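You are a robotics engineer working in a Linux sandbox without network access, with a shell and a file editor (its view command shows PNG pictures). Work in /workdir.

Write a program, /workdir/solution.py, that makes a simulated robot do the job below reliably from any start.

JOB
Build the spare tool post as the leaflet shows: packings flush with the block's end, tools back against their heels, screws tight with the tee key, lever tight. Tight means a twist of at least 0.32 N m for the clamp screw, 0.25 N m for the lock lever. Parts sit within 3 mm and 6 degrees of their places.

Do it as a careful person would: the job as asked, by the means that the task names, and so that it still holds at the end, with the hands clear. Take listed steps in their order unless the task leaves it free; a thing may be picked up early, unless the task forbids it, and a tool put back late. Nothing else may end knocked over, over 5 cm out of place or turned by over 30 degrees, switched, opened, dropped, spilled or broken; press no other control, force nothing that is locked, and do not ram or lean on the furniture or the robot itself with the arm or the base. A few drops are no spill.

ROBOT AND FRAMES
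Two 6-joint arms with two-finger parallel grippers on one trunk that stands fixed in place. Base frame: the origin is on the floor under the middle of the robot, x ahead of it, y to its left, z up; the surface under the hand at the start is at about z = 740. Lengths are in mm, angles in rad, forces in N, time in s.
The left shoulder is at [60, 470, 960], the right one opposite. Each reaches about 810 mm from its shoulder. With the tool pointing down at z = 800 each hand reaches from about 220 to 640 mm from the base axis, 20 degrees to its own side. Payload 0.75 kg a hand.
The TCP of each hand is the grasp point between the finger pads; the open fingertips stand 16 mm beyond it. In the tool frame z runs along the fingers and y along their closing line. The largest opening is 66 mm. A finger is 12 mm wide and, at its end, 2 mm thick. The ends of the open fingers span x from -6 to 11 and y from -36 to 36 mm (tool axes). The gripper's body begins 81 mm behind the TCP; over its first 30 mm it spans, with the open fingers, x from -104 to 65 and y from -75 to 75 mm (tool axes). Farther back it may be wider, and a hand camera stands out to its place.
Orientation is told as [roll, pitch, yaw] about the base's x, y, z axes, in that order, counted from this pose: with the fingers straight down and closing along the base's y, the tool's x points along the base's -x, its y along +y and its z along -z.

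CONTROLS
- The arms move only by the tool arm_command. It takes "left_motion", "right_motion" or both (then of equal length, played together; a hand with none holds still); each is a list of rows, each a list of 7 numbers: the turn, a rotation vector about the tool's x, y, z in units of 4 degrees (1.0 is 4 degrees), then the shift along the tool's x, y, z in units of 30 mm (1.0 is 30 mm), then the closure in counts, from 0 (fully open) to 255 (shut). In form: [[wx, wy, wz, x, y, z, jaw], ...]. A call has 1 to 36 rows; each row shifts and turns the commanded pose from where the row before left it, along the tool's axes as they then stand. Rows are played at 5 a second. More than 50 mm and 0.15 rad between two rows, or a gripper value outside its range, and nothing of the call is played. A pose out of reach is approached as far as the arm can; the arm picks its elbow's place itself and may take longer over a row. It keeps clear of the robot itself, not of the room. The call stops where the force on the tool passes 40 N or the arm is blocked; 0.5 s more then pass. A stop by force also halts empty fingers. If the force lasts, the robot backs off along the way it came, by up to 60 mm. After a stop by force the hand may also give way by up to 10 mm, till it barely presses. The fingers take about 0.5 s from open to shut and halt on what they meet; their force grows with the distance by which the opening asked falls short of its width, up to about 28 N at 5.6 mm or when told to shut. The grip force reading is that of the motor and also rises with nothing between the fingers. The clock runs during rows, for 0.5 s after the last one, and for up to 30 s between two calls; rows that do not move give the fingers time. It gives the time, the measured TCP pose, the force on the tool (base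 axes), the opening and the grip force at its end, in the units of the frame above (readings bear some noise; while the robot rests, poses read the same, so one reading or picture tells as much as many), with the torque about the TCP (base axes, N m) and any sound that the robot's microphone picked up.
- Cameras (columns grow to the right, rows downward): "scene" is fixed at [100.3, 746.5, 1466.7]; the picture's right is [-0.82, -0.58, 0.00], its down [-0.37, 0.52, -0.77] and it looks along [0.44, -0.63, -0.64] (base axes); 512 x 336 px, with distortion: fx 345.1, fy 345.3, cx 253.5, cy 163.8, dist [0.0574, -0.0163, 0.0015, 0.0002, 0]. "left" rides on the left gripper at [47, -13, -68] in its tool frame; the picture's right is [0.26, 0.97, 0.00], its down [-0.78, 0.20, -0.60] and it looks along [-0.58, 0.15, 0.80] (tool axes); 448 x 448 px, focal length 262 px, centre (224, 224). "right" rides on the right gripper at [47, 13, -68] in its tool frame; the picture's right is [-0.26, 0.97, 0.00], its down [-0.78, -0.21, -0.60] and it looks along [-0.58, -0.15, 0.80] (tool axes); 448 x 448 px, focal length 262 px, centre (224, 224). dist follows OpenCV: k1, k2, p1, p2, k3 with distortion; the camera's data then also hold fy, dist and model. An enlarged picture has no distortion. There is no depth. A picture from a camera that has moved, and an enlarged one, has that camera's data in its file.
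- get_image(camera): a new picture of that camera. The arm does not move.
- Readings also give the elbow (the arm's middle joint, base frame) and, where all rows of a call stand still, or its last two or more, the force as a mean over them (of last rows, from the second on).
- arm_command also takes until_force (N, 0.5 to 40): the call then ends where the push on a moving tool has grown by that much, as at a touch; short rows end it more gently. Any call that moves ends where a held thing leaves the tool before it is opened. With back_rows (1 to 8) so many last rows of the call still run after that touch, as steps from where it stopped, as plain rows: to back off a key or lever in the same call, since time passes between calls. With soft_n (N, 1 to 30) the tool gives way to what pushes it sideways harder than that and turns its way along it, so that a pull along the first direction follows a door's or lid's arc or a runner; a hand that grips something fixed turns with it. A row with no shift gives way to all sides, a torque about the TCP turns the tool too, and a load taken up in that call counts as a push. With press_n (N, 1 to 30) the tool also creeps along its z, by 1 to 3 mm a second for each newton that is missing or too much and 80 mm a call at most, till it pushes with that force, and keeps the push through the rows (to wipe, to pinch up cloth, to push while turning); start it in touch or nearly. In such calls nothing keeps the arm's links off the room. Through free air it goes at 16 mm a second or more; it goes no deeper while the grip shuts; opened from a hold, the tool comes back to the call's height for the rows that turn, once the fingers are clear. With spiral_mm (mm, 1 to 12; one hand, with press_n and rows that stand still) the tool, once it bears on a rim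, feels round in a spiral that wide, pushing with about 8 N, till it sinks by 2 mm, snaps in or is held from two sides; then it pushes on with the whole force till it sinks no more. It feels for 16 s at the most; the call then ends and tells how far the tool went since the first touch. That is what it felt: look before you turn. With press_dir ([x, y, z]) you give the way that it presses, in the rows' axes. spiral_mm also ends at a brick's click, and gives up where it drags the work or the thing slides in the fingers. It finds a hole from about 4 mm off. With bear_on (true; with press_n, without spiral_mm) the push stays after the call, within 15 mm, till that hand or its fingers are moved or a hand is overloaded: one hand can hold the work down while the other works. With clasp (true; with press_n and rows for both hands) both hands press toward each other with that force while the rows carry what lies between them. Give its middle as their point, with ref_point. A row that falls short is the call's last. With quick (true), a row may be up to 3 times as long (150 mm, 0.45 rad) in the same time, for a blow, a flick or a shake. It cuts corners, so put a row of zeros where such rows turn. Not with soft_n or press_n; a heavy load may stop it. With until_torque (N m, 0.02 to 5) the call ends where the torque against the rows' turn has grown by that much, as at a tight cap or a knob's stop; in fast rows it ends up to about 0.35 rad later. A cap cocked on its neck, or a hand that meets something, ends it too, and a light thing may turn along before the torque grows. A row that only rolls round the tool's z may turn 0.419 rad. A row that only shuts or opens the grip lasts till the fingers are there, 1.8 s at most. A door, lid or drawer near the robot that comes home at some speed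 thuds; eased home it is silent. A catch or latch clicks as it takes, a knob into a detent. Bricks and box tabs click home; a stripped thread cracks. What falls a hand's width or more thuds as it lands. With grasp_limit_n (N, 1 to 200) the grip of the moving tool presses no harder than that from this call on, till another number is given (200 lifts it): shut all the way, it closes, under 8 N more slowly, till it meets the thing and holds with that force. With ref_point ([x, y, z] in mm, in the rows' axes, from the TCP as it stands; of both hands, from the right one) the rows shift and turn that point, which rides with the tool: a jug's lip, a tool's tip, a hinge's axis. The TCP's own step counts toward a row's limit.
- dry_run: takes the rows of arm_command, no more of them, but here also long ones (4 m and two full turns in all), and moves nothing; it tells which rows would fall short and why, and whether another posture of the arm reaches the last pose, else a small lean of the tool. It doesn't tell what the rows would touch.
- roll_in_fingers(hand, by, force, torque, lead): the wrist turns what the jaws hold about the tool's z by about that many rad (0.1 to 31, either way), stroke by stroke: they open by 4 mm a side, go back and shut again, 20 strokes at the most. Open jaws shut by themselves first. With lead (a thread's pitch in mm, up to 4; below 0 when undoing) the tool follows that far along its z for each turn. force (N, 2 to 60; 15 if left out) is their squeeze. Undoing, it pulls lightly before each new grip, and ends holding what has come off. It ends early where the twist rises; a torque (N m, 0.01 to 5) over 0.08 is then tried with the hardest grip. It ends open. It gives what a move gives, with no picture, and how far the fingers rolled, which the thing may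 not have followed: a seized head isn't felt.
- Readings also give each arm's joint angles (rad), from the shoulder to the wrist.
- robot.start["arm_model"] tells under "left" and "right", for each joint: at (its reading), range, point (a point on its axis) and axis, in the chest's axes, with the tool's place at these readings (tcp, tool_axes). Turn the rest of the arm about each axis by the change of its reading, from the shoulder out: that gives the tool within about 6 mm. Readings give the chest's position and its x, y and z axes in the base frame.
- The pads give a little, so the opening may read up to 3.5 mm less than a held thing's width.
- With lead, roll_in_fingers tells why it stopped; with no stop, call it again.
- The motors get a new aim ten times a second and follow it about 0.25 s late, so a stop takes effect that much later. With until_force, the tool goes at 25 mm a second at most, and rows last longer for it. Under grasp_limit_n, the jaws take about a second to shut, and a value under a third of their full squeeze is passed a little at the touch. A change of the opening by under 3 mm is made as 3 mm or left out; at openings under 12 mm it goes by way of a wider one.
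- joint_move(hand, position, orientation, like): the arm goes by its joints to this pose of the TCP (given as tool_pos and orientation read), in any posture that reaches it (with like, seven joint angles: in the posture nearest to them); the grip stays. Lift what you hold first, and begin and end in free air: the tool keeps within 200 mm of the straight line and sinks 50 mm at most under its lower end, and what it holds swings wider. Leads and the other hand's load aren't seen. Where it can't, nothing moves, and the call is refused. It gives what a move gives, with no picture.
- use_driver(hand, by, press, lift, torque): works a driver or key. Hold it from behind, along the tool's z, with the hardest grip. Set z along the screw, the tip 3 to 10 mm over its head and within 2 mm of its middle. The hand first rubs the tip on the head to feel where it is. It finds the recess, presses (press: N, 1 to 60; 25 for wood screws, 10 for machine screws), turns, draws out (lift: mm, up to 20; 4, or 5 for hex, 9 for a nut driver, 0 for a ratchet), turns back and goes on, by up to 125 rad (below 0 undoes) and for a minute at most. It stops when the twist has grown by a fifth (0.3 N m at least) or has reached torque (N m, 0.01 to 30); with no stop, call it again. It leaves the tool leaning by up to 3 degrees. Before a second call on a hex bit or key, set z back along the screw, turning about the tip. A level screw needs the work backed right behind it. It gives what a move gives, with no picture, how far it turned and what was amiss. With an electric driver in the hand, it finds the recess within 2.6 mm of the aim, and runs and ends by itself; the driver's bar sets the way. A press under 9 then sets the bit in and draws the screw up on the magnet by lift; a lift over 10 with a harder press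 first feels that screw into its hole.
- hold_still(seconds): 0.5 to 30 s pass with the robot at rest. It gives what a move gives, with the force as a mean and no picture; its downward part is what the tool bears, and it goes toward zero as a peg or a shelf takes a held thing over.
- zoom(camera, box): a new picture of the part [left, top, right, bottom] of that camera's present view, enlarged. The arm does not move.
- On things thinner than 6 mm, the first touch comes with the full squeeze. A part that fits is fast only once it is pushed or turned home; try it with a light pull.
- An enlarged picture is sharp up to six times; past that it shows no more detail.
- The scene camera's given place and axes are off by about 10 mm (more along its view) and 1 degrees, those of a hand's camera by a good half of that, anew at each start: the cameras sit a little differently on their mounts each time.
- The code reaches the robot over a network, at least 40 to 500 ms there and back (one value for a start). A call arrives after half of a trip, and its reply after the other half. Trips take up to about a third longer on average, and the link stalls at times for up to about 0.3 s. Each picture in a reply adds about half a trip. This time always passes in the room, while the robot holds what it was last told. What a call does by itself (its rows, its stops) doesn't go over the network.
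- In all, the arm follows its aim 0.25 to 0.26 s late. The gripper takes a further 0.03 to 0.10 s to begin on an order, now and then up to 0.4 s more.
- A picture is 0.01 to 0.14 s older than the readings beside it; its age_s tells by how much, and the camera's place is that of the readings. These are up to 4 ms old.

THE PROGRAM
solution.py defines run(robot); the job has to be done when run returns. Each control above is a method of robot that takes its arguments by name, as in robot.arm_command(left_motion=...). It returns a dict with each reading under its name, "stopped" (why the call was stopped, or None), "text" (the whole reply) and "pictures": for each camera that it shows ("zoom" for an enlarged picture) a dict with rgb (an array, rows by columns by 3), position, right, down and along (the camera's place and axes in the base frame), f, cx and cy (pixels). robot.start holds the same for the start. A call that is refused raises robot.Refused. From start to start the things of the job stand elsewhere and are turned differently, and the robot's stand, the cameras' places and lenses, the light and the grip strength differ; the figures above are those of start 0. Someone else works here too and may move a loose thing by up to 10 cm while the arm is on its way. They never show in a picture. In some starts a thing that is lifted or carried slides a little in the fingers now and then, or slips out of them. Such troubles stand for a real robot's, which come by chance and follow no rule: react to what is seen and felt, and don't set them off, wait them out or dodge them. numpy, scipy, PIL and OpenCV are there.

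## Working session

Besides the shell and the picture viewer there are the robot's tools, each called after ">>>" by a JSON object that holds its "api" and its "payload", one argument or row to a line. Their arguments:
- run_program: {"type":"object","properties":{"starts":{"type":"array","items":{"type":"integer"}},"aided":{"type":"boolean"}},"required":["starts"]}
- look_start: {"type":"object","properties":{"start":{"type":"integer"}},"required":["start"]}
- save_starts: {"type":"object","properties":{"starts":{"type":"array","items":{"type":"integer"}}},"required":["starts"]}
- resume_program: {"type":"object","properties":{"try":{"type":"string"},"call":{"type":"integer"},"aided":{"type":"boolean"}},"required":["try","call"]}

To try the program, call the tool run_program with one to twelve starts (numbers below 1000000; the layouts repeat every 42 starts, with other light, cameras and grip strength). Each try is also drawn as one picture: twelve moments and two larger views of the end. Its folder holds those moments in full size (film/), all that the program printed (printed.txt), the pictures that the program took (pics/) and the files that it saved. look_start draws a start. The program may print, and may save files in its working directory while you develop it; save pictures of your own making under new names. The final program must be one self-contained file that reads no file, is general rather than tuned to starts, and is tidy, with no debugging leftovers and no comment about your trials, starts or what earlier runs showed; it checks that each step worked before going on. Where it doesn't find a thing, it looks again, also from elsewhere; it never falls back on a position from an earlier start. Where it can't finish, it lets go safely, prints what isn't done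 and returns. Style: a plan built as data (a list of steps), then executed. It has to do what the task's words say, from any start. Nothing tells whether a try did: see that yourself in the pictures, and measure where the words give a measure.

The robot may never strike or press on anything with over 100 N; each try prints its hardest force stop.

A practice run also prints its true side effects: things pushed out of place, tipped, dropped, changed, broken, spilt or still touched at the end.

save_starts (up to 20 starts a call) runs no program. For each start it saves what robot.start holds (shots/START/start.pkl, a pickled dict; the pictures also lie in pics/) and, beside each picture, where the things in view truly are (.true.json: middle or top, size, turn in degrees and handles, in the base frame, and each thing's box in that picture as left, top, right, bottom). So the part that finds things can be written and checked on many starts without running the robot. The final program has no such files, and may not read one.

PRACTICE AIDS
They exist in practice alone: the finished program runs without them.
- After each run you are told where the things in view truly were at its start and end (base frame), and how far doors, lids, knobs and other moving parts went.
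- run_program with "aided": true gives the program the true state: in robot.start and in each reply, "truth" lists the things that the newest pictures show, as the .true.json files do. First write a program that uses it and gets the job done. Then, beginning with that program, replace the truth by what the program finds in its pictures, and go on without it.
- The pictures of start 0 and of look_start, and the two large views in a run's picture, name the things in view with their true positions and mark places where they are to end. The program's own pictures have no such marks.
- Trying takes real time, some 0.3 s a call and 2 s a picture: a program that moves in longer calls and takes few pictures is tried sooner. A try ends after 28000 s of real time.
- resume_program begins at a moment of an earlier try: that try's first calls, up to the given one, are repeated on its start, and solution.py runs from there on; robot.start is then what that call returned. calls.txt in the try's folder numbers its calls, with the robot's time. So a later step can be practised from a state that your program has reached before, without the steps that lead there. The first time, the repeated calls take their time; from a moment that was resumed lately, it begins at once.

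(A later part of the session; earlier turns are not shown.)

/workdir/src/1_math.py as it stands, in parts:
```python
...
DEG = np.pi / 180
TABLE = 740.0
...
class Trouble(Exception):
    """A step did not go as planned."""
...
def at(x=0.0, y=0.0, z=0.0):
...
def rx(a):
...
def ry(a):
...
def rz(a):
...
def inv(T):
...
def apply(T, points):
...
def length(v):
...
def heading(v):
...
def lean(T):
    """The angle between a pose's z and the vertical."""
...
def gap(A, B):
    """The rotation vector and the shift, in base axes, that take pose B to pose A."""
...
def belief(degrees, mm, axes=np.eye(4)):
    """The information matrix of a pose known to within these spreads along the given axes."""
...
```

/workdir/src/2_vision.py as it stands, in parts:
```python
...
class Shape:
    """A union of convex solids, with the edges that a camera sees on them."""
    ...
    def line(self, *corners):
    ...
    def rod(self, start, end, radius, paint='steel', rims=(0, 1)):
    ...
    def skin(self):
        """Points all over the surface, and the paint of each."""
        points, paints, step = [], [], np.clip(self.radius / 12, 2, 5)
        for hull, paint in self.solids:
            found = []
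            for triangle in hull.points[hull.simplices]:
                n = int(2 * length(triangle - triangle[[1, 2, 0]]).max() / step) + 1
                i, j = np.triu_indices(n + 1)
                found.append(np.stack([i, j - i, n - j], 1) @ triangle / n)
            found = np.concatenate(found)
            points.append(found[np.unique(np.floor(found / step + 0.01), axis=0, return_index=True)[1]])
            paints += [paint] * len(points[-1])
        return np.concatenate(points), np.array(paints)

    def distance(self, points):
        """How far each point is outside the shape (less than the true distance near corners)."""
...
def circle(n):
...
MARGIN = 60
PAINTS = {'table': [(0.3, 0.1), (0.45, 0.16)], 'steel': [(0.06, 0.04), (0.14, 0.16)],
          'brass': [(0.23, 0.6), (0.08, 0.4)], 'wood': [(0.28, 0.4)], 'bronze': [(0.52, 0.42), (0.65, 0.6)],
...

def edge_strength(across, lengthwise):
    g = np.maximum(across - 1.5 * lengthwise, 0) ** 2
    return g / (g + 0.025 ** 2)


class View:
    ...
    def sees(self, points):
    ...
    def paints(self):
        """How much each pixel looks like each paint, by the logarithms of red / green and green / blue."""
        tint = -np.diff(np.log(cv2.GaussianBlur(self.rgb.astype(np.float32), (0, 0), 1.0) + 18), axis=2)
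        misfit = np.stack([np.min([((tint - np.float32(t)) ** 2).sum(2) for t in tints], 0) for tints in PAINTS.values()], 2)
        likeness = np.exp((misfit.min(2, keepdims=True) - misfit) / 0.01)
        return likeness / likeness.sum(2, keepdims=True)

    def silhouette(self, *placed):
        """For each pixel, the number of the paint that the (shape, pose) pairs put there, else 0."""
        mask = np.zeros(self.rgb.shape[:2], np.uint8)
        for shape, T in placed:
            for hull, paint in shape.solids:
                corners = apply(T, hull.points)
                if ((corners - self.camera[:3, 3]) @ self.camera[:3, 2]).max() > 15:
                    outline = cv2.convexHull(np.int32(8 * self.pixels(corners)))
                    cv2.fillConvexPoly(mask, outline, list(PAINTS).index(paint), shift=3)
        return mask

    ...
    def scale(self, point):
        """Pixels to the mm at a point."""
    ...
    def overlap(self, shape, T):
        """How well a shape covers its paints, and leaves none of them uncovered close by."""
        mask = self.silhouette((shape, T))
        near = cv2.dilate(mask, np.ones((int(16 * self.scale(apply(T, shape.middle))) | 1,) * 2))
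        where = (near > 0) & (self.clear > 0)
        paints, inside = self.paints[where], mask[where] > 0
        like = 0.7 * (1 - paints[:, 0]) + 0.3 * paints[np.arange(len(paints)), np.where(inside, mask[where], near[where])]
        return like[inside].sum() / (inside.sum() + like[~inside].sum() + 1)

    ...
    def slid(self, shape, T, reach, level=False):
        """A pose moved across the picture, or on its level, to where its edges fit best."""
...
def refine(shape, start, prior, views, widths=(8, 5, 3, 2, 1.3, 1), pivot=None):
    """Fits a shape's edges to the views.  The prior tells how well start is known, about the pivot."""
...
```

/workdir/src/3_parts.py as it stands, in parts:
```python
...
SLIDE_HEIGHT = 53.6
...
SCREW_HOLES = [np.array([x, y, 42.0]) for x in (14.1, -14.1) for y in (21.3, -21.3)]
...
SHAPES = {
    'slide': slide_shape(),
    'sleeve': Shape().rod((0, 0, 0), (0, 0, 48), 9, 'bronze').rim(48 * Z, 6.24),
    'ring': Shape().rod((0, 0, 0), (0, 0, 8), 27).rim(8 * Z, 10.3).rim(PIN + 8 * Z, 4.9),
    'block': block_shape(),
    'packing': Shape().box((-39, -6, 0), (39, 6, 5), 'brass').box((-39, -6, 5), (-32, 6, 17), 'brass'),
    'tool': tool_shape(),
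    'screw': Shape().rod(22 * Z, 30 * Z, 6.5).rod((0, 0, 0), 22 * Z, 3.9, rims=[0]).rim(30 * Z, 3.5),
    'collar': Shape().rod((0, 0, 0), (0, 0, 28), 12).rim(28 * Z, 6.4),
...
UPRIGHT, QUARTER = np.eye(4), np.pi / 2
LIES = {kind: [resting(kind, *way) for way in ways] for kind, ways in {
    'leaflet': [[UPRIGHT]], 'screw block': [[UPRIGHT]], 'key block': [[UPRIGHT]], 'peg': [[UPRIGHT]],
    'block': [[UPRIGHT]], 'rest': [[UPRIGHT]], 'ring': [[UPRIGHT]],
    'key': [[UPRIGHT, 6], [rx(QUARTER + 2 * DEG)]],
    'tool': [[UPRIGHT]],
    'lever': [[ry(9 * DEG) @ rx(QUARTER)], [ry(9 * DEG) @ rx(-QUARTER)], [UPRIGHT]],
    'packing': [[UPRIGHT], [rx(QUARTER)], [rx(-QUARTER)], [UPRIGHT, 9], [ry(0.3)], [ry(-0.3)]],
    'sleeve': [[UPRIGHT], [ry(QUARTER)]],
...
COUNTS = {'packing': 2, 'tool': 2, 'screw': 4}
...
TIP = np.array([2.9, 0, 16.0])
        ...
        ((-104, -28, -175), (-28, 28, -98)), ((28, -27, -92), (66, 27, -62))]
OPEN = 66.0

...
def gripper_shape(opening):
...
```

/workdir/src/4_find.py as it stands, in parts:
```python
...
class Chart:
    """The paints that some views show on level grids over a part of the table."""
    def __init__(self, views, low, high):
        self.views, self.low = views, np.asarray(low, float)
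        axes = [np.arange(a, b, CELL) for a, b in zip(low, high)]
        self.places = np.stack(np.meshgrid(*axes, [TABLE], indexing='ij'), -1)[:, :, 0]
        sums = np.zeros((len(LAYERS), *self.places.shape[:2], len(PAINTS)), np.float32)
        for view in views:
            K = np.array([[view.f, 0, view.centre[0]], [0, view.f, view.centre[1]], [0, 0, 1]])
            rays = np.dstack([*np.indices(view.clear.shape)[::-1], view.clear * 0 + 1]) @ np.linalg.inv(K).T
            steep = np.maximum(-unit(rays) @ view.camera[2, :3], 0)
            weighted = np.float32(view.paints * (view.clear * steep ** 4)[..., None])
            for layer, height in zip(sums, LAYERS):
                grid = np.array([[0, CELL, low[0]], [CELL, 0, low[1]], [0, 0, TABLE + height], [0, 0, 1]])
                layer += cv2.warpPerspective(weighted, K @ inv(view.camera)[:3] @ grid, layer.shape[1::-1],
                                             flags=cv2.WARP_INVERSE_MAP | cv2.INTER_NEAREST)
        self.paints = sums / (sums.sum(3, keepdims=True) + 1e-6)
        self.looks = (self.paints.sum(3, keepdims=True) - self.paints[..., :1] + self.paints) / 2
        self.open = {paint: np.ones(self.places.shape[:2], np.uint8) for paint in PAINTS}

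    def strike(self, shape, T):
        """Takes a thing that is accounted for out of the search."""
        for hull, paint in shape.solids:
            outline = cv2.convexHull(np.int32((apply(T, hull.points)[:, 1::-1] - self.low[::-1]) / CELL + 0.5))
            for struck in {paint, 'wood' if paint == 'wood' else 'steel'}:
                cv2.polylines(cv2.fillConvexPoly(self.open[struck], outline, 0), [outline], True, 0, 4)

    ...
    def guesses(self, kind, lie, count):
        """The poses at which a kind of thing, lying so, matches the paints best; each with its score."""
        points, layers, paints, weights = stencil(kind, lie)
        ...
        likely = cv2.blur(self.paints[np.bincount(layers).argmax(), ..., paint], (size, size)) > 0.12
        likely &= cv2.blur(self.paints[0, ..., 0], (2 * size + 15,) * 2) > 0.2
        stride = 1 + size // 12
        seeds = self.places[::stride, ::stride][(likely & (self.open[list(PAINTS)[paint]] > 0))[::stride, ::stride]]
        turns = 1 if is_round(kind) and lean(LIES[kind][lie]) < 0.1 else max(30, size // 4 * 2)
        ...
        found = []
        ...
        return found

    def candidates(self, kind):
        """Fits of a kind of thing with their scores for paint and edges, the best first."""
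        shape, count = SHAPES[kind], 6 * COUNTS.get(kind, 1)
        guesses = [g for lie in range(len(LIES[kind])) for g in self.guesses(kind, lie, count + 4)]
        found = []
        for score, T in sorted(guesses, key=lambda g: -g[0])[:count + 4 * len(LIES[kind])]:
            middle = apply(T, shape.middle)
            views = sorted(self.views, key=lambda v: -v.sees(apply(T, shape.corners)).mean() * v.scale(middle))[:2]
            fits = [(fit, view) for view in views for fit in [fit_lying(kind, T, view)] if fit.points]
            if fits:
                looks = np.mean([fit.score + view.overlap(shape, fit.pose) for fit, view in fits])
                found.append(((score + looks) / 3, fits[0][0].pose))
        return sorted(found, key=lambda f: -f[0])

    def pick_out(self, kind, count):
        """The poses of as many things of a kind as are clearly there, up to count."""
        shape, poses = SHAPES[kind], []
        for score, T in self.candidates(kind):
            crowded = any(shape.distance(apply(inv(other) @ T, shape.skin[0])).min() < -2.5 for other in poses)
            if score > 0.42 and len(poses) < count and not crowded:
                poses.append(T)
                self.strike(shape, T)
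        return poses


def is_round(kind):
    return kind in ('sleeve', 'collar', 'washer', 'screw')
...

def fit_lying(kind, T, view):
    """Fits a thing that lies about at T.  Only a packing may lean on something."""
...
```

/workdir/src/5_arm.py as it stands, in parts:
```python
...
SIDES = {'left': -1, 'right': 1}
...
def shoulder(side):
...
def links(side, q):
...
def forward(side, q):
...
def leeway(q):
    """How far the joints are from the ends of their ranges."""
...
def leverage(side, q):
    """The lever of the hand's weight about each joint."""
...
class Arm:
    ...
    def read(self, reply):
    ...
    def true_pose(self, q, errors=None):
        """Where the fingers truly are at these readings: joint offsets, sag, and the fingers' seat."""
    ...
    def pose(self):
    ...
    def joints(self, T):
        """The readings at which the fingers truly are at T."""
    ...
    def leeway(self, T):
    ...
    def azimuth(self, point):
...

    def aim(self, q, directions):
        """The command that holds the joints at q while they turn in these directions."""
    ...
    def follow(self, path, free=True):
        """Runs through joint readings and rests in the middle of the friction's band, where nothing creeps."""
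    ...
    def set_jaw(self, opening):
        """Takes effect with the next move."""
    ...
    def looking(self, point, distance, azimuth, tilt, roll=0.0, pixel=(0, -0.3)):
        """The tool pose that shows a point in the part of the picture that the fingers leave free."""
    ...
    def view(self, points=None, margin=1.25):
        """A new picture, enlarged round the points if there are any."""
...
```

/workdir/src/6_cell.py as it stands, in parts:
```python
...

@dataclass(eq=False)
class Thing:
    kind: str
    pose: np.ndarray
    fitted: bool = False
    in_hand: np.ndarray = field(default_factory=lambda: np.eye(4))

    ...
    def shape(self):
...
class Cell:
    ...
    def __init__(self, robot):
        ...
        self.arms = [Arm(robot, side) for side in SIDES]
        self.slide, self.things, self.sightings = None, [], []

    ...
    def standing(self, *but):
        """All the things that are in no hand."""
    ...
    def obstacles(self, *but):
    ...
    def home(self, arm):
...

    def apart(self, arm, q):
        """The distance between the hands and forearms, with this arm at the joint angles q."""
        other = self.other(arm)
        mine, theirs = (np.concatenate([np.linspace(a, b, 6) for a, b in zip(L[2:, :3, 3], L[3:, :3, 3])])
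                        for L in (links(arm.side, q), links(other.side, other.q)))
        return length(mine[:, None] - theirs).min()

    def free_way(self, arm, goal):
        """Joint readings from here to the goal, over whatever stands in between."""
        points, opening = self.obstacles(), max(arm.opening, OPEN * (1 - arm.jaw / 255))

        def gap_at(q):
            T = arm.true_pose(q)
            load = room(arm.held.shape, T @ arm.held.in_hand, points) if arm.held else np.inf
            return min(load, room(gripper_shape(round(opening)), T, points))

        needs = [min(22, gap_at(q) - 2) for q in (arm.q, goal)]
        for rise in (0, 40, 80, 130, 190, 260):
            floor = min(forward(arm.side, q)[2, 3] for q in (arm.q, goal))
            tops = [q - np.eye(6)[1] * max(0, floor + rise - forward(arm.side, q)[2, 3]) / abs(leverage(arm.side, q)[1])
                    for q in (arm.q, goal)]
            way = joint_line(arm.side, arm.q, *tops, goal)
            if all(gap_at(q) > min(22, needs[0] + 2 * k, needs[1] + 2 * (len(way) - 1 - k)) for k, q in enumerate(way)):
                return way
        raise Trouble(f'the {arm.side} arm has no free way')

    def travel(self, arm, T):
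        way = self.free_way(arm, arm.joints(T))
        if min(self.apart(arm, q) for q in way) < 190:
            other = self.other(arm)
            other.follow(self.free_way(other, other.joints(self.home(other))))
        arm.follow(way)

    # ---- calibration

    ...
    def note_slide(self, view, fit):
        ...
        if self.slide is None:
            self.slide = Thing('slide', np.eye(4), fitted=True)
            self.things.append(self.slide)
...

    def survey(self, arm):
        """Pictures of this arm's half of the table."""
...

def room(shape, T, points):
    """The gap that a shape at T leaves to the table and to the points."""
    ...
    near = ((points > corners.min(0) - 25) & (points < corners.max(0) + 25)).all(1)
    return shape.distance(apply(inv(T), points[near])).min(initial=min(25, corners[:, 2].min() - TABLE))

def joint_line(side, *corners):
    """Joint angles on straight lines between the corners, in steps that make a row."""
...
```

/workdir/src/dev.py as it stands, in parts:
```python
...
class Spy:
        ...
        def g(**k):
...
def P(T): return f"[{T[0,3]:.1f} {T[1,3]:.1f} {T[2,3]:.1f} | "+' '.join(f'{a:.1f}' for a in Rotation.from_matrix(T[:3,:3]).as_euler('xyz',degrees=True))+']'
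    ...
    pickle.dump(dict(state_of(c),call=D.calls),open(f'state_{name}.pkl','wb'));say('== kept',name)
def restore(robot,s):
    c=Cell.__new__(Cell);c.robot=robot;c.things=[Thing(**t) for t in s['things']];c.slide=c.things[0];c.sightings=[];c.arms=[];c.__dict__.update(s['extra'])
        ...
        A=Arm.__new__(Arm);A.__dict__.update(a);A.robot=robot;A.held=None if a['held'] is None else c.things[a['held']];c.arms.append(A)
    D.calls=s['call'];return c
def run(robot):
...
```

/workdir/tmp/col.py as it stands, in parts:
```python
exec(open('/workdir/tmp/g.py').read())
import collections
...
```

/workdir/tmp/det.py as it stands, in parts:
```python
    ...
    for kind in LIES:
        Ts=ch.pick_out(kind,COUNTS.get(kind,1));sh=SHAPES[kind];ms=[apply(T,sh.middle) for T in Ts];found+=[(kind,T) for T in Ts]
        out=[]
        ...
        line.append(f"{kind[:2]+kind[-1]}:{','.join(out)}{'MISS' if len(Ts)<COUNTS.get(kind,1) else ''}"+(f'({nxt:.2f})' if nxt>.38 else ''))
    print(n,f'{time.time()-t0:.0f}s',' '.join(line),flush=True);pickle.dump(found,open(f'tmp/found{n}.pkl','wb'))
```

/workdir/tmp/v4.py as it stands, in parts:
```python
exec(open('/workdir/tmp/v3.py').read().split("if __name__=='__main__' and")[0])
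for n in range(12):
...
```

View /workdir/tmp/m.png

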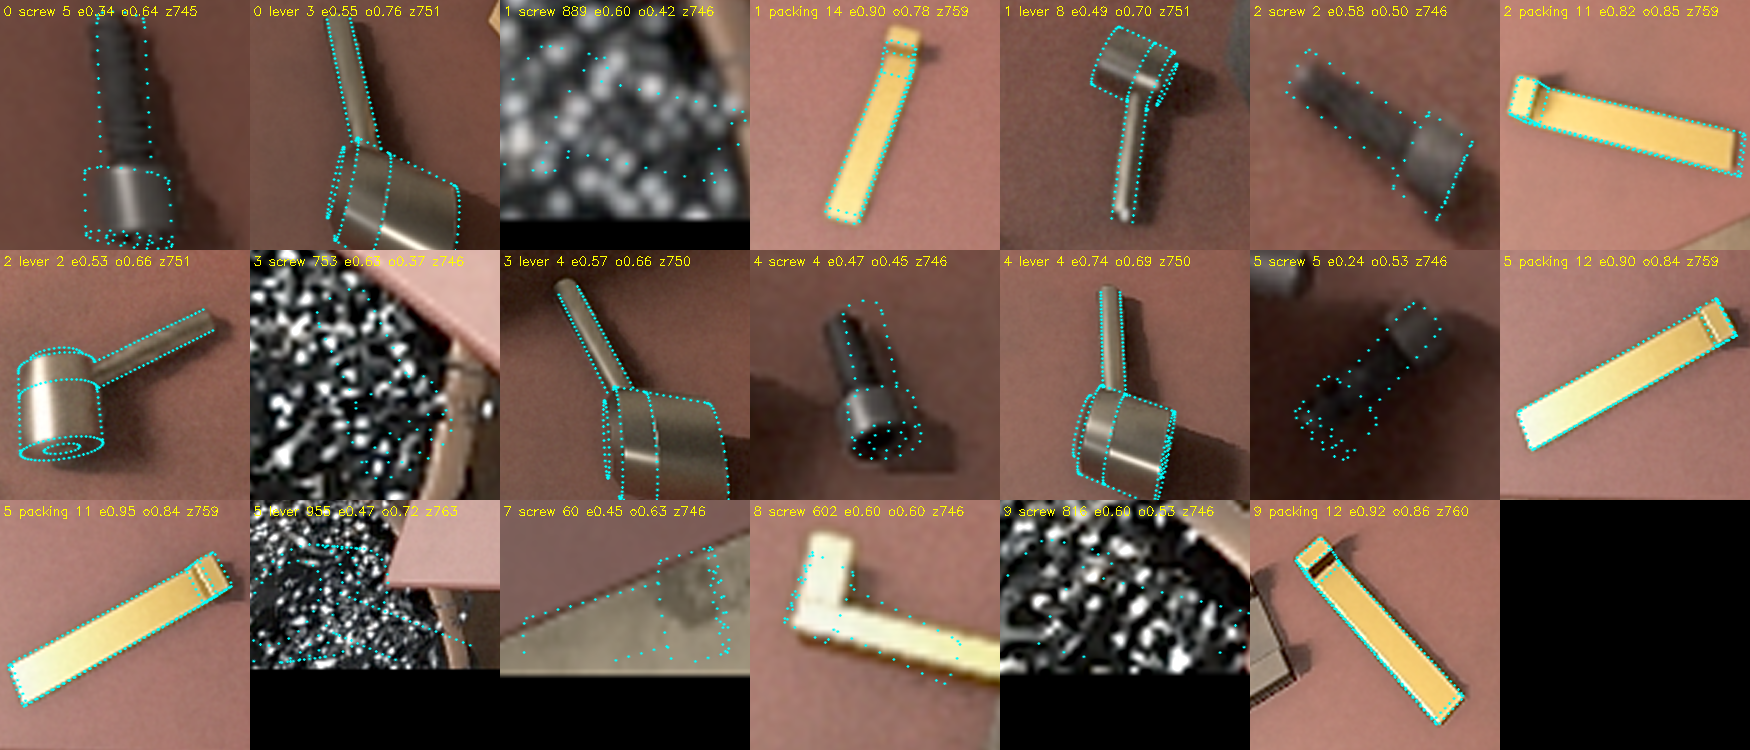

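```bash
cd /workdir && python - <<'E'
p='src/2_vision.py';s=open(p).read()
a=s.index("PAINTS = {");b=s.index("def edge_strength")
s=s[:a]+"""TINTS = {'table': [(0.3, 0.1), (0.45, 0.16)], 'steel': [(0.06, 0.04), (0.14, 0.16)],
         'brass': [(0.23, 0.6), (0.08, 0.4)], 'wood': [(0.28, 0.4)], 'bronze': [(0.52, 0.42), (0.65, 0.6)],
         'green': [(-0.45, 0.4)], 'red': [(0.8, 0.12)]}
PAINTS = [*TINTS, 'dark']


"""+s[b:]
a=s.index("        tint = -np.diff");b=s.index("    def silhouette")
s=s[:a]+'''        logs = np.log(cv2.GaussianBlur(self.rgb.astype(np.float32), (0, 0), 1.0) + 18)
        u, v, level = logs[..., 0] - logs[..., 1], logs[..., 1] - logs[..., 2], logs[..., 0]
        misfit = np.array([np.min([(u - a) ** 2 + (v - b) ** 2 for a, b in tints], 0) for tints in TINTS.values()])
        like = np.exp((misfit.min(0) - misfit) / 0.01)
        like /= like.sum(0)
        usual = np.average(level, weights=like[0] + 1e-6)
        return np.dstack([*like, like[1] * np.clip(0.5 + 3 * (usual - level), 0, 1)])

'''+s[b:]
s=s.replace("list(PAINTS).index","PAINTS.index").replace("0.7 * (1 - paints[:, 0]) + 0.3 * paints[","0.6 * (1 - paints[:, 0]) + 0.4 * paints[")
open(p,'w').write(s)
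p='src/4_find.py';s=open(p).read()
s=s.replace("list(PAINTS).index","PAINTS.index").replace("list(PAINTS)[paint]","PAINTS[paint]")
a=s.index("        self.paints = sums");b=s.index("    def strike")
s=s[:a]+'''        total = sums[..., :len(TINTS)].sum(3, keepdims=True)
        self.paints = sums / (total + 1e-6)
        self.looks = ((total > 0) - self.paints[..., :1] + self.paints) / 2
        bare = cv2.erode(np.uint8(self.paints[0, ..., 0] > 0.8), np.ones((7, 7)))
        patches = [c for c in cv2.findContours(bare, cv2.RETR_EXTERNAL, cv2.CHAIN_APPROX_SIMPLE)[0] if cv2.contourArea(c) > 150]
        self.table = cv2.fillConvexPoly(bare * 0, cv2.convexHull(np.concatenate(patches)), 1) if patches else bare + 1
        self.open = {paint: self.table.copy() for paint in PAINTS}

'''+s[b:]
s=s.replace("""            for struck in {paint, 'wood' if paint == 'wood' else 'steel'}:""","""            for struck in {paint} if paint == 'wood' else {paint, 'steel', 'dark'}:""")
s=s.replace("        likely &= cv2.blur(self.paints[0, ..., 0], (2 * size + 15,) * 2) > 0.2\n","")
s=s.replace("""            crowded = any(shape.distance(apply(inv(other) @ T, shape.skin[0])).min() < -2.5 for other in poses)
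            if score > 0.42 and len(poses) < count and not crowded:""","""            if score > 0.42 and len(poses) < count and not any(same_place(shape, T, other) for other in poses):""")
s=s.replace('''def is_round(''','''def same_place(shape, A, B):
    a, b = (apply(T, shape.skin[0])[:, :2] for T in (A, B))
    return (KDTree(a).query(b)[0] < 4).mean() > 0.45


def is_round(''')
open(p,'w').write(s)
p='src/3_parts.py';s=open(p).read()
s=s.replace("Shape().rod(22 * Z, 30 * Z, 6.5).rod((0, 0, 0), 22 * Z, 3.9, rims=[0])","Shape().rod(22 * Z, 30 * Z, 6.5, 'dark').rod((0, 0, 0), 22 * Z, 3.7, 'dark', [0])").replace("[UPRIGHT, 9]","[UPRIGHT, 7]")
open(p,'w').write(s)
E
grep -n "'screw':" src/3_parts.py
export OMP_NUM_THREADS=1; python tmp/det.py 017 0 1 2 3 4 5 > tmp/o1 & OMP_NUM_THREADS=1 python tmp/det.py 017 6 7 8 9 10 11 > tmp/o2; wait; cat tmp/o1 tmp/o2 | sed 's/0\././g'
```

```text
55:    'screw': Shape().rod(22 * Z, 30 * Z, 6.5, 'dark').rod((0, 0, 0), 22 * Z, 3.7, 'dark', [0]).rim(30 * Z, 3.5),
87:    'screw': [[ry(83 * DEG)], [UPRIGHT, 6]],
89:COUNTS = {'packing': 2, 'tool': 2, 'screw': 4}
0 18s let:.79 sck:.77 kek:.74 peg:.76 blk:.84(.44) ret:.84(.40) rig:.82 key:.65 tol:.79,.77(.52) ler:.60(.42) pag:.84,.76 sle:.67 cor:.76 war:.58(.50) scw:.64,.62,.60,.52(.46)
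1 16s let:.78 sck:.78(.38) kek:.67(.41) peg:.75 blk:.76 ret:.73(.39) rig:.82 key:.58 tol:.77,.69(.63) ler:.61(.48) pag:.74!14,.70 sle:.71 cor:.79 war:.58(.44) scw:.58,.55,.54,.50(.41)
2 15s let:.76!12 sck:.75 kek:.68 peg:.77 blk:.79 ret:.69 rig:.80 key:.65 tol:.79,.75(.41) ler:.53(.41) pag:.73,.57 sle:.68 cor:.70 war:.61 scw:.54,.51,.50,.49(.43)
3 22s let:.67!28 sck:.79(.42) kek:.73 peg:.72 blk:.80 ret:.70(.44) rig:.82 key:.61(.40) tol:.81,.76(.58) ler:.57 pag:.72,.71 sle:.70 cor:.75 war:.59(.50) scw:.57,.53,.50,.48
4 21s let:.79 sck:.80 kek:.78 peg:.74 blk:.76(.45) ret:.81(.40) rig:.80 key:.59 tol:.81,.78(.51) ler:.62(.41) pag:.79,.76 sle:.65 cor:.75 war:.58(.50) scw:.66,.64,.52,.50(.50)
5 21s let:.80 sck:.79 kek:.76 peg:.78 blk:.80(.40) ret:.78(.43) rig:.70 key:.61 tol:.81,.78 ler:.55(.48) pag:.79!12,.63 sle:.72 cor:.77 war:.58(.40) scw:.56,.56,.53,.53
6 16s let:.71 sck:.77 kek:.68 peg:.79 blk:.77 ret:.79(.44) rig:.81 key:.68 tol:.78,.75(.58) ler:.54(.44) pag:.79,.71 sle:.55 cor:.77 war:.64(.46) scw:.66,.65,.57,.52(.56)
7 19s let:.72 sck:.68 kek:.62 peg:.64 blk:.77 ret:.69(.38) rig:.80 key:.62 tol:.83,.78(.61) ler:.64(.45) pag:.75,.73(.44) sle:.56 cor:.77(.40) war:.55(.44) scw:.66,.66,.63,.59(.51)
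8 20s let:.80 sck:.77(.42) kek:.68 peg:.72 blk:.77(.43) ret:.79(.43) rig:.81 key:.63 tol:.82,.79(.51) ler:.59(.44) pag:.76,.50!34 sle:.59 cor:.77 war:.55(.43) scw:.58,.56,.54,.50
9 18s let:.70!32 sck:.79(.40) kek:.78 peg:.79 blk:.80(.41) ret:.80(.40) rig:.81 key:.61 tol:.80,.77(.52) ler:.58(.55) pag:.82,.73!13 sle:.60 cor:.75 war:.59(.40) scw:.61,.58,.57,.56(.43)
10 19s let:.74!23 sck:.80 kek:.68 peg:.78!11 blk:.75 ret:.69 rig:.77 key:.61!11 tol:.75,.75(.53) ler:.52!13(.43) pag:.72,.72 sle:.68 cor:.60 war:.56(.40) scw:.61,.55,.53,.50
11 18s let:.75 sck:.80 kek:.74 peg:.75 blk:.79(.44) ret:.82(.48) rig:.85 key:.63 tol:.75,.73(.55) ler:.57 pag:.78,.74 sle:.67 cor:.80 war:.63(.44) scw:.58,.57,.54,.51(.39)
```

```bash
cd /workdir && python - <<'E'
p='src/4_find.py';s=open(p).read()
a=s.index("    def candidates");b=s.index("def same_place")
s=s[:a]+'''    def candidates(self, kind):
        """Poses of a kind of thing with their scores for paint, edges and outline, the best first."""
        shape, found = SHAPES[kind], []
        guesses = [g for lie in range(len(LIES[kind])) for g in self.guesses(kind, lie, 12 if kind == 'ring' else 5)]
        for score, T in sorted(guesses, key=lambda g: -g[0])[:14]:
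            middle = apply(T, shape.middle)
            views = sorted(self.views, key=lambda v: -v.sees(apply(T, shape.corners)).mean() * v.scale(middle))[:2]
            fits = [(fit, view) for view in views for fit in [fit_lying(kind, T, view)] if fit.points]
            if fits and not any(same_place(shape, fits[0][0].pose, U) for other, U in self.struck if other is shape):
                looks = np.mean([fit.score + view.overlap(shape, fit.pose) for fit, view in fits])
                found.append(((score + looks) / 3, fits[0][0].pose))
        return sorted(found, key=lambda f: -f[0])

    def pick_out(self, kind):
        """The pose of the clearest thing of a kind that is not yet accounted for, or None."""
        for score, T in self.candidates(kind)[:1]:
            if score > 0.42:
                self.strike(SHAPES[kind], T)
                return T


'''+s[b:]
s=s.replace("        self.views, self.low = views, np.asarray(low, float)","        self.views, self.low, self.struck = views, np.asarray(low, float), []").replace('''out of the search."""\n''','''out of the search."""\n        self.struck.append((shape, T))\n''')
open(p,'w').write(s)
p='tmp/det.py';s=open(p).read()
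a=s.index("        Ts=ch.pick_out");b=s.index("    print(n,")
s=s[:a]+'''        sh=SHAPES[kind];out=[]
        for _ in range(COUNTS.get(kind,1)):
            T=ch.pick_out(kind)
            if T is None: out.append('MISS');continue
            found.append((kind,T));m=apply(T,sh.middle);d=min([length(m-t_['centre']) for t_ in Tr if t_['kind']==kind],default=-1);out.append(f'{ch.C[0][0]:.2f}'+(f'!{d:.0f}' if d>11 else ''))
        line.append(f"{kind[:2]+kind[-1]}:{','.join(out)}")
'''+s[b:]
open(p,'w').write(s)
E
export OMP_NUM_THREADS=1; python tmp/det.py 017 0 1 2 3 4 5 > tmp/o1 & OMP_NUM_THREADS=1 python tmp/det.py 017 6 7 8 9 10 11 > tmp/o2; wait; cat tmp/o1 tmp/o2 | sed 's/0\././g'
```

```text
0 24s let:.79 sck:.77 kek:.74 peg:.76 blk:.84 ret:.84 rig:.82 key:.65 tol:.79,.77 ler:.60 pag:.84,.76 sle:.67 cor:.76 war:.58 scw:.64,.62,.60,.52
1 23s let:.78 sck:.78 kek:.67 peg:.75 blk:.76 ret:.73 rig:.82 key:.58 tol:.77,.69 ler:.61 pag:.74!14,.70 sle:.71 cor:.79 war:.58 scw:.58,.55,.54,.50
2 21s let:.76!12 sck:.75 kek:.68 peg:.77 blk:.79 ret:.69 rig:.80 key:.65 tol:.79,.75 ler:.53 pag:.73,.57 sle:.68 cor:.70 war:.61 scw:.54,.51,.50,.49
3 27s let:.67!28 sck:.79 kek:.73 peg:.72 blk:.80 ret:.70 rig:.82 key:.61 tol:.81,.76 ler:.57 pag:.72,.71 sle:.70 cor:.75 war:.59 scw:.57,.53,.50,.48
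4 21s let:.79 sck:.80 kek:.78 peg:.74 blk:.76 ret:.81 rig:.80 key:.59 tol:.81,.78 ler:.62 pag:.79,.76 sle:.65 cor:.75 war:.58 scw:.66,.64,.52,.50
5 21s let:.80 sck:.79 kek:.76 peg:.78 blk:.80 ret:.78 rig:.70 key:.61 tol:.81,.78 ler:.55 pag:.79!12,.63 sle:.72 cor:.77 war:.58 scw:.56,.56,.53,.53
6 21s let:.71 sck:.77 kek:.68 peg:.79 blk:.77 ret:.79 rig:.81 key:.68 tol:.78,.75 ler:.54 pag:.79,.71 sle:.55 cor:.77 war:.64 scw:.66,.65,.57,.52
7 29s let:.72 sck:.68 kek:.62 peg:.64 blk:.77 ret:.69 rig:.80 key:.62 tol:.83,.78 ler:.64 pag:.75,.73 sle:.56 cor:.77 war:.55 scw:.66,.66,.63,.59
8 25s let:.80 sck:.77 kek:.68 peg:.72 blk:.77 ret:.79 rig:.81 key:.63 tol:.82,.79 ler:.59 pag:.76,.48!47 sle:.59 cor:.77 war:.55 scw:.58,.56,.54,.50
9 22s let:.70!32 sck:.79 kek:.78 peg:.79 blk:.80 ret:.80 rig:.81 key:.61 tol:.80,.77 ler:.58 pag:.82,.73!13 sle:.60 cor:.75 war:.59 scw:.61,.58,.57,.56
10 18s let:.74!23 sck:.80 kek:.68 peg:.78!11 blk:.75 ret:.69 rig:.77 key:.61!11 tol:.75,.75 ler:.52!13 pag:.72,.72 sle:.68 cor:.60 war:.56 scw:.61,.55,.53,.50
11 16s let:.75 sck:.80 kek:.74 peg:.75 blk:.79 ret:.82 rig:.85 key:.63 tol:.75,.73 ler:.57 pag:.78,.74 sle:.67 cor:.80 war:.63 scw:.57,.58,.54,.51
```

```bash
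cd /workdir && python - <<'E'
p='src/2_vision.py';s=open(p).read()
s=s.replace("""        like /= like.sum(0)
""","""        like /= like.sum(0)
        glare = like[1] * (self.rgb[..., 1] > 225) / 2
        like[1:3] += [-glare, glare]
""")
s=s.replace("np.clip(self.radius / 12, 2, 5)","np.clip(self.radius / 14, 1.5, 5 if self.radius < 200 else 10)")
open(p,'w').write(s)
p='src/4_find.py';s=open(p).read()
a=s.index("            fits = [(fit, view)");b=s.index("        return sorted(found")
s=s[:a]+'''            T, looks = fit_lying(kind, T, views)
            if not any(same_place(shape, T, U) for other, U in self.struck if other is shape):
                found.append(((score + looks) / 3, T))
'''+s[b:]
a=s.index("def fit_lying")
s=s[:a]+'''def fit_lying(kind, T, views):
    """Fits a thing that lies about at T, and scores the fit.  Only a packing may lean on something."""
    shape = SHAPES[kind]
    scale = views[0].scale(apply(T, shape.middle))
    T = views[0].slid(shape, T, max(4, max(5, shape.radius / 10) * scale), level=True)
    prior = belief((8, 8, 8), (4, 4, 5)) if kind == 'packing' else belief((1, 1, 8), (4, 4, 1.5))
    T = refine(shape, T, prior, views, (6, 5, 4, 3, 2), apply(T, shape.middle)).pose
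    fits = [(refine(shape, T, belief(0.7, 1.2), [view], (3, 2, 1.3), apply(T, shape.middle)), view) for view in views]
    scores = [fit.score + view.overlap(shape, fit.pose) for fit, view in fits if fit.points]
    return T, np.mean(scores) if scores else 0.0
'''
open(p,'w').write(s)

p='src/6_cell.py';s=open(p).read()
s=s.replace("""    fitted: bool = False
""","""    mounted: bool = False
""").replace("fitted=True","mounted=True")
a=s.index("    def apart(");b=s.index("    # ---- calibration")
s=s[:a]+'''    def apart(self, arm, q):
        """The gap between the hands and forearms, with this arm at the joint angles q."""
        mine, theirs = arm.balls(q), self.other(arm).balls(self.other(arm).q)
        return (length(mine[:, None, :3] - theirs[:, :3]) - mine[:, 3:] - theirs[:, 3]).min()

    def free_way(self, arm, goal):
        """Joint readings from here to the goal, over whatever stands in between; None if there are none."""
        points, opening = self.obstacles(), max(arm.opening, OPEN * (1 - arm.jaw / 255))

        def gap_at(q):
            T = arm.true_pose(q)
            load = room(arm.held.shape, T @ arm.held.in_hand, points) if arm.held else np.inf
            return min(load, room(gripper_shape(round(opening)), T, points))

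        needs = [min(22, gap_at(q) - 2) for q in (arm.q, goal)]
        for rise in (0, 40, 80, 130, 190, 260):
            floor = min(forward(arm.side, q)[2, 3] for q in (arm.q, goal))
            tops = [q - np.eye(6)[1] * max(0, floor + rise - forward(arm.side, q)[2, 3]) / abs(leverage(arm.side, q)[1])
                    for q in (arm.q, goal)]
            way = joint_line(arm.side, arm.q, *tops, goal)
            if all(gap_at(q) > min(22, needs[0] + 2 * k, needs[1] + 2 * (len(way) - 1 - k)) for k, q in enumerate(way)):
                return way

    def travel(self, arm, T):
        """Goes to a pose through free air; the other arm makes room if it has to."""
        way, other = self.free_way(arm, arm.joints(T)), self.other(arm)
        if way is None:
            raise Trouble(f'the {arm.side} arm has no free way')
        if min(self.apart(arm, q) for q in way) < 20 and length(gap(other.pose, self.home(other))[3:]) > 30:
            self.travel(other, self.home(other))
        arm.follow(way)

'''+s[b:]
a=s.index("    def survey(");b=s.index("def room(")
s=s[:a]+'''    # ---- finding things

    def look_from_above(self, arm, spot, distance, swing=0.0, pixel=(0, -0.42)):
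        """Brings the camera over a spot, as steeply as the arm and the things round it allow."""
        for farther, tilt in itertools.product((0, 50, 100), range(0, 70, 10)):
            T = arm.looking(spot, distance + farther, arm.azimuth(spot) + swing, tilt * DEG, pixel=pixel)
            if arm.leeway(T) > 0.05 and room(gripper_shape(66), T, self.obstacles()) > 20:
                self.travel(arm, T)
                return True
        return False

    def survey(self, shift=(0, 0), swing=0.0):
        """Pictures the whole table and finds all the loose things anew."""
        stud, views = self.slide.pose[:3, 3], []
        for arm in self.arms:
            arm.set_jaw(OPEN)
            for x, y in np.add(SURVEY_SPOTS, shift):
                if self.look_from_above(arm, stud + [x, -y * SIDES[arm.side], -SLIDE_HEIGHT], 310, swing):
                    views.append(self.view(arm, but=[t for t in self.things if not t.mounted]))
            self.travel(arm, self.home(arm))
        chart = Chart(views, stud[:2] + [-260, -620], stud[:2] + [450, 620])
        self.table = chart.places[cv2.erode(chart.table, np.ones((31, 31)), borderValue=0) > 0][::40]
        self.things = [t for t in self.things if t.mounted]
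        for kind in LIES:
            for _ in range(COUNTS.get(kind, 1) - len(self.all(kind))):
                if (T := chart.pick_out(kind)) is not None:
                    self.things.append(Thing(kind, T))

    def all(self, kind):
        return [t for t in self.things if t.kind == kind]

    def inspect(self, thing):
        """Looks closely from two sides; tells whether the thing is still there, and corrects its pose."""
        centre, reach = thing.middle, thing.shape.radius + 14
        arm, views = min(self.arms, key=lambda a: length(centre - shoulder(a.side))), []
        below = [t for t in self.standing() if not t.mounted and length(t.middle - centre) < t.shape.radius + reach]
        arm.set_jaw(OPEN)
        for swing in (-0.6, 0.6, 0):
            if len(views) < 2 and self.look_from_above(arm, centre, 150 + 1.3 * reach, swing):
                views.append(self.view(arm, centre + reach * circle(8), but=below, margin=1.0))
        chart = Chart(views, centre[:2] - reach - 10, centre[:2] + reach + 10)
        for t in below:
            if t is not thing and t.kind == thing.kind:
                chart.strike(t.shape, t.pose)
        T = chart.pick_out(thing.kind) if views else None
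        if T is not None and length(apply(T, thing.shape.middle) - centre) < 22:
            thing.pose = T
            return True
        return False

    def locate(self, kind):
        """A loose thing of this kind, freshly looked at."""
        for shift, swing in (((0, 0), 0.0), ((40, -50), 0.5), ((-20, 50), -0.5), (None, None)):
            loose = [t for t in self.all(kind) if not t.mounted]
            for thing in sorted(loose, key=lambda t: -t.middle[2] + length(t.middle - self.slide.middle) / 100):
                if self.inspect(thing):
                    return thing
                break
            if shift:
                self.survey(shift, swing)
        raise Trouble(f'no {kind} is found')


'''+s[b:]
s=s.replace("@dataclass(eq=False)\nclass Thing","SURVEY_SPOTS = [(-160, 420), (0, 430), (150, 380), (130, 170), (-10, 220), (-160, 220), (-150, 30)]\n\n\n@dataclass(eq=False)\nclass Thing")
s=s.replace("self.slide, self.things, self.sightings = None, [], []","self.slide, self.table, self.things, self.sightings = None, None, [], []")
open(p,'w').write(s)

p='src/5_arm.py';s=open(p).read()
s=s.replace('''    def aim(self''','''    def balls(self, q):
        """Balls that cover the forearm and the hand: their centres and radii."""
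        L = links(self.side, q)
        forearm = np.c_[np.linspace(L[2, :3, 3], L[3, :3, 3], 6), np.full(6, 50)]
        return np.concatenate([forearm, np.c_[apply(L[-1], HAND_BALLS[:, :3]), HAND_BALLS[:, 3]]])

    def aim(self''')
open(p,'w').write(s)
p='src/3_parts.py';s=open(p).read()
s=s.replace("OPEN = 66.0","HAND_BALLS = np.array([(-45, 0, -135, 75), (0, 45, -100, 45), (0, -45, -100, 45), (40, 0, -77, 40),\n                       (0, 0, -50, 55), (0, 0, -5, 40)])\nOPEN = 66.0")
open(p,'w').write(s)
E
cat > src/7_grasp.py <<'E'


# ---------------------------------------------------------------- grasps, and how to get a thing from here to there

def turns(n):
    return [rz(2 * np.pi * k / n) for k in range(n)]


def flipped(poses, height):
    return poses + [T @ at(z=height) @ rx(np.pi) for T in poses]


SYMMETRIES = {'sleeve': flipped(turns(24), 48), 'ring': flipped(turns(1), 8), 'collar': flipped(turns(24), 28),
              'washer': flipped(turns(24), 5), 'screw': turns(36), 'key': turns(2), 'block': turns(2)}

# Where a kind of thing may be pinched: the pose of the pinch (closing along its y), its width, and its cost.
PINCHES = {
    'sleeve': [(at(z=34), 18, 0)],
    'ring': [(T @ at(z=z), 54, z - 5) for T in turns(24)[:12] for z in (5, 6, 7)],
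    'block': [(at(z=36), 56, 0.3), (rz(QUARTER) @ at(z=32), 52, 0)],
    'packing': [(at(-35, 0, z), 12, 0) for z in (7, 10)] + [(at(x, 0, z), 12, z - 3) for x in (0, 34) for z in (3, 4, 5)]
               + [(at(-35.5, 0, 12.5) @ rz(QUARTER), 7, 2)],
    'tool': [(at(x, 0, 7), 12, abs(x) / 60) for x in (-40, -36, 0, 30, 34)],
    'screw': [(at(z=26), 13, 0)],
    'collar': [(at(z=19), 24, 0)],
    'washer': [(at(z=z), 28, z - 2.5) for z in (2.5, 3.5, 4.5)],
    'lever': [(T @ at(z=z), 30, 0) for T in turns(24)[:12] for z in (10, 20)],
    'key': [(at(z=99), 14, 0)],
}
SPARE = 10.0


@functools.lru_cache(None)
def grasps(kind):
    """Tool poses in the thing's frame, with their widths and costs."""
    skin, found = SHAPES[kind].skin[0], []
    for (pinch, width, cost), flip, k in itertools.product(PINCHES[kind], turns(2), range(48)):
        G = pinch @ flip @ ry(k * np.pi / 24) @ at(z=2) @ at(*-TIP)
        if G[2, 2] < 0.2 and all(gripper_shape(width + 2).distance(apply(inv(G @ at(z=-back)), skin[::2])).min() > 0
                                 for back in (0, 20)):
            found.append((G, width, cost))
    return [np.array(column) for column in zip(*found)]


def strain(arm, poses):
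    """How awkward tool poses are for an arm; infinite where it cannot take them."""
    slack = arm.leeway(poses.reshape(-1, 4, 4)).reshape(poses.shape[:-2])
    return np.where((slack > 0.03) & (poses[..., 2, 2] < -0.3), (0.3 / (abs(slack) + 0.1)) ** 2, np.inf)


class Stance:
    """All the ways to hold a thing at one pose, by arm, symmetry and grasp, each with its cost."""

    def __init__(self, cell, thing, T, way=((0, 0, 45),), symmetries=None):
        self.cell, self.thing, self.way = cell, thing, way
        G, self.widths, costs = grasps(thing.kind)
        self.places = T @ np.array(symmetries or SYMMETRIES.get(thing.kind, turns(1)))
        self.tools = self.places[:, None] @ G
        lowest = (self.tools[..., 2, :3] @ gripper_shape(20).corners.T).min(2) + self.tools[..., 2, 3]
        above = lowest - min(TABLE, apply(T, thing.shape.corners)[:, 2].min()) > 1.0
        self.costs = np.full((2, *above.shape), np.inf)
        for cost, arm in zip(self.costs, cell.arms):
            tools = self.tools[above]
            moved = [tools, tools @ at(z=-LOOK)] + [at(*offset) @ tools for offset in way]
            cost[above] = strain(arm, np.array(moved)).max(0) + (costs + 0 * above)[above] / 2
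        self.checked = set()

    def check(self, a, g):
        """Charges the best way with this arm and grasp for its closeness to other things, if that is not done yet."""
        s = self.costs[a, :, g].argmin()
        if (a, s, g) in self.checked:
            return True
        self.checked.add((a, s, g))
        T, points = self.tools[s, g], self.cell.obstacles(self.thing)
        shapes = [gripper_shape(round(min(OPEN, self.widths[g] + spare))) for spare in (SPARE, 2)]
        poses = [(shapes[0], T @ at(z=-back)) for back in (0, 15, 30, LOOK)]
        poses += [(shapes[1], at(*np.multiply(k, offset)) @ T) for offset in self.way for k in (0.5, 1)]
        free = min(room(shape, U, points, floor=False) for shape, U in poses)
        self.costs[a, s, g] += 6 / (free + 0.5) if free > 0.8 else np.inf
        return False

    def choice(self, a, g):
        return self.places[self.costs[a, :, g].argmin()]


LOOK = 45.0


def resting_places(cell, thing):
    """Stances at which a thing may be set down and taken anew."""
    corners = apply(LIES[thing.kind][0], thing.shape.corners)
    free = KDTree(cell.obstacles(thing)[:, :2]).query(cell.table[:, :2])[0] - length(corners[:, :2]).max()
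    reach = np.array([length(cell.table - shoulder(side)) for side in SIDES])
    spots = {(cost + 5 * np.maximum(60 - free, 0) + 1000 * (free < 12)).argmin()
             for cost in (*abs(reach - 420), reach.max(0))}
    lies = [T for T in LIES[thing.kind] if lean(T) < 0.1 and apply(T, thing.shape.corners)[:, 2].min() < 0.1]
    lie = (lies or LIES[thing.kind])[0]
    return [Stance(cell, thing, at(*cell.table[k]) @ T @ lie)
            for k in spots for T in turns(1 if is_round(thing.kind) and lies else 12)]


def plan_transfer(cell, thing, goals):
    """The first leg of the cheapest way to one of the goals: arm, grasp, the pose to take and the stance to reach."""
    start = Stance(cell, thing, thing.pose)
    for stops in ([], None):
        stances = goals + (resting_places(cell, thing) if stops is None else [])
        best = np.array([stance.costs.min(1) for stance in stances])
        while True:
            to_go = [np.where(np.arange(len(stances)) < len(goals), 0, np.inf)]
            for _ in range(2):
                holding = (best + to_go[-1][:, None, None]).min(0)
                to_go.append(np.where(to_go[0] == 0, 0, (best + holding).min((1, 2)) + 8))
            here, chain, total = start, [], None
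            for remaining in to_go[::-1]:
                sums = here.costs.min(1) + best + remaining[:, None, None]
                k, a, g = np.unravel_index(sums.argmin(), sums.shape)
                total = sums[k, a, g] if total is None else total
                chain.append((here, stances[k], a, g))
                here = stances[k]
                if k < len(goals):
                    break
            if total > (12 if stops == [] else 1e6):
                break
            if all([stance.check(a, g) for *ends, a, g in chain for stance in ends]):
                _, end, a, g = chain[0]
                return cell.arms[a], g, start.choice(a, g), end
            for _, stance, *_ in chain:
                best[stances.index(stance)] = stance.costs.min(1)
    raise Trouble(f'there is no way to take the {thing.kind} to its place')
E
python - <<'E'
p='/workdir/src/6_cell.py';s=open(p).read()
s=s.replace("def room(shape, T, points):","def room(shape, T, points, floor=True):").replace("initial=min(25, corners[:, 2].min() - TABLE))","initial=min(25, corners[:, 2].min() - TABLE) if floor else 25)")
open(p,'w').write(s)
E
cat > tmp/pl.py <<'E'
exec(open('/workdir/tmp/g.py').read())
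exec(open('/workdir/src/dev.py').read().split('def restore')[1].join(['def restore','']).split('def run')[0].replace("D.calls=s['call'];",""))
import time
def cell_of(n):
    s=pickle.load(open(f'/workdir/runs/017_start{n}/state_survey.pkl','rb'))
    for t in s['things']: t['mounted']=t.pop('fitted')
    c=restore(None,s);c.things+=[Thing(k,T) for k,T in pickle.load(open(f'/workdir/tmp/found{n}.pkl','rb'))]
    c.table=c.slide.pose[:3,3]+np.array([(x,y,-53.6) for x in range(-200,300,12) for y in range(-590,550,12)]);return c
if __name__=='__main__' and len(sys.argv)>1:
  for k in PINCHES: t=time.time();print(k,len(grasps(k)[0]),round(time.time()-t,1),end='; ')
  for n in map(int,sys.argv[1:]):
    c=cell_of(n);S=c.slide.pose;B=S@at(z=8);print('\nstart',n,P(S))
    up=lambda *z:[(0,0,h) for h in z]
    L=[('sleeve',S,up(101)),('ring',S,up(104,52)),('block',B,up(96,44)),('packing',B@at(-13,21.3,9.7),[(0,20,4)]),('packing',B@at(-15,0,0)@rz(np.pi)@at(-13,21.3,9.7),[(0,-20,4)]),('tool',B@at(3,21.3,14.7),[(3,20,2)]),('tool',B@rz(np.pi)@at(3,21.3,14.7),[(-3,-20,2)])]+[('screw',B@at(*h)@at(z=-3),up(8)) for h in SCREW_HOLES]+[('collar',S@at(z=50),up(51)),('washer',S@at(z=78),up(23)),('lever',S@at(z=90),up(12))]
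    for kind,T,way in L:
        th=next(t for t in c.all(kind) if not t.mounted);line=[];t=time.time()
        for hop in range(4):
            g=Stance(c,th,T,way,turns(24) if kind=='lever' else None)
            try: arm,i,p,end=plan_transfer(c,th,[g])
            except Trouble as e: line.append('FAIL');break
            a=c.arms.index(arm);U=end.choice(a,i)@grasps(kind)[0][i];V=p@grasps(kind)[0][i]
            line.append(f"{arm.side[0]} t{180-lean(V)/DEG:.0f}>{180-lean(U)/DEG:.0f} az{heading(U[:3,2])/DEG:.0f} c{end.costs[a,:,i].min():.1f}"+('' if end is g else f' via {end.choice(a,i)[:2,3].round()}'));th.pose=end.choice(a,i)
            if end is g: break
        th.pose=T;th.mounted=True
        if kind=='packing' and T[1,3]<S[1,3]: th.pose=at(15,0,0)@T
        if kind=='screw': th.pose=at(z=-12)@T
        print(f'  {kind} {time.time()-t:.1f}s',' | '.join(line),flush=True)
E
python tmp/pl.py 0 3
```

```text
sleeve 54 0.1; ring 1944 1.2; block 108 0.1; packing 486 0.1; tool 267 0.1; screw 54 0.0; collar 54 0.1; washer 162 0.1; lever 742 0.4; key 54 0.0; 
start 0 [554.7 31.6 793.5 | 0.0 0.0 0.3]
  sleeve 1.1s l t38>38 az-60 c1.5
  ring 2.0s l t38>38 az-105 c1.1 via [355.  42.] | l t30>30 az-30 c3.8
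  block 0.2s l t52>52 az0 c1.3
  packing 0.3s l t31>30 az0 c0.9
  packing 0.1s FAIL
  tool 0.2s l t15>15 az0 c7.1
  tool 0.7s l t8>8 az120 c0.5 via [403. 570.] | l t45>45 az0 c2.7
  screw 0.6s r t31>52 az60 c2.2
  screw 3.6s r t18>18 az-125 c0.4 via [ 415. -495.] | r t23>60 az70 c1.3
  screw 0.5s l t25>60 az-80 c1.0
  screw 0.4s r t18>68 az20 c1.0
  collar 0.5s r t53>52 az75 c2.8
  washer 1.6s r t52>52 az75 c1.7
  lever 0.2s r t42>68 az75 c1.2

start 3 [513.3 129.4 793.5 | 0.0 0.0 -0.1]
  sleeve 3.1s l t38>38 az15 c1.2
  ring 3.4s l t8>8 az-75 c2.7
  block 0.5s l t23>22 az-0 c0.7
  packing 1.4s l t45>45 az-0 c0.8
  packing 1.9s l t5>22 az-0 c1.5
  tool 2.8s l t15>15 az60 c0.5 via [349. 259.] | l t15>15 az-0 c3.9
  tool 2.5s l t23>22 az60 c0.4 via [349. 259.] | l t30>30 az-0 c1.5
  screw 0.6s l t31>52 az-90 c0.7
  screw 0.5s r t16>68 az70 c2.2
  screw 0.3s r t18>68 az40 c4.4
  screw 0.6s r t16>68 az30 c1.6
  collar 3.8s l t38>38 az-90 c1.0
  washer 2.4s r t53>52 az60 c3.7
  lever 0.3s r t42>68 az75 c1.9
```

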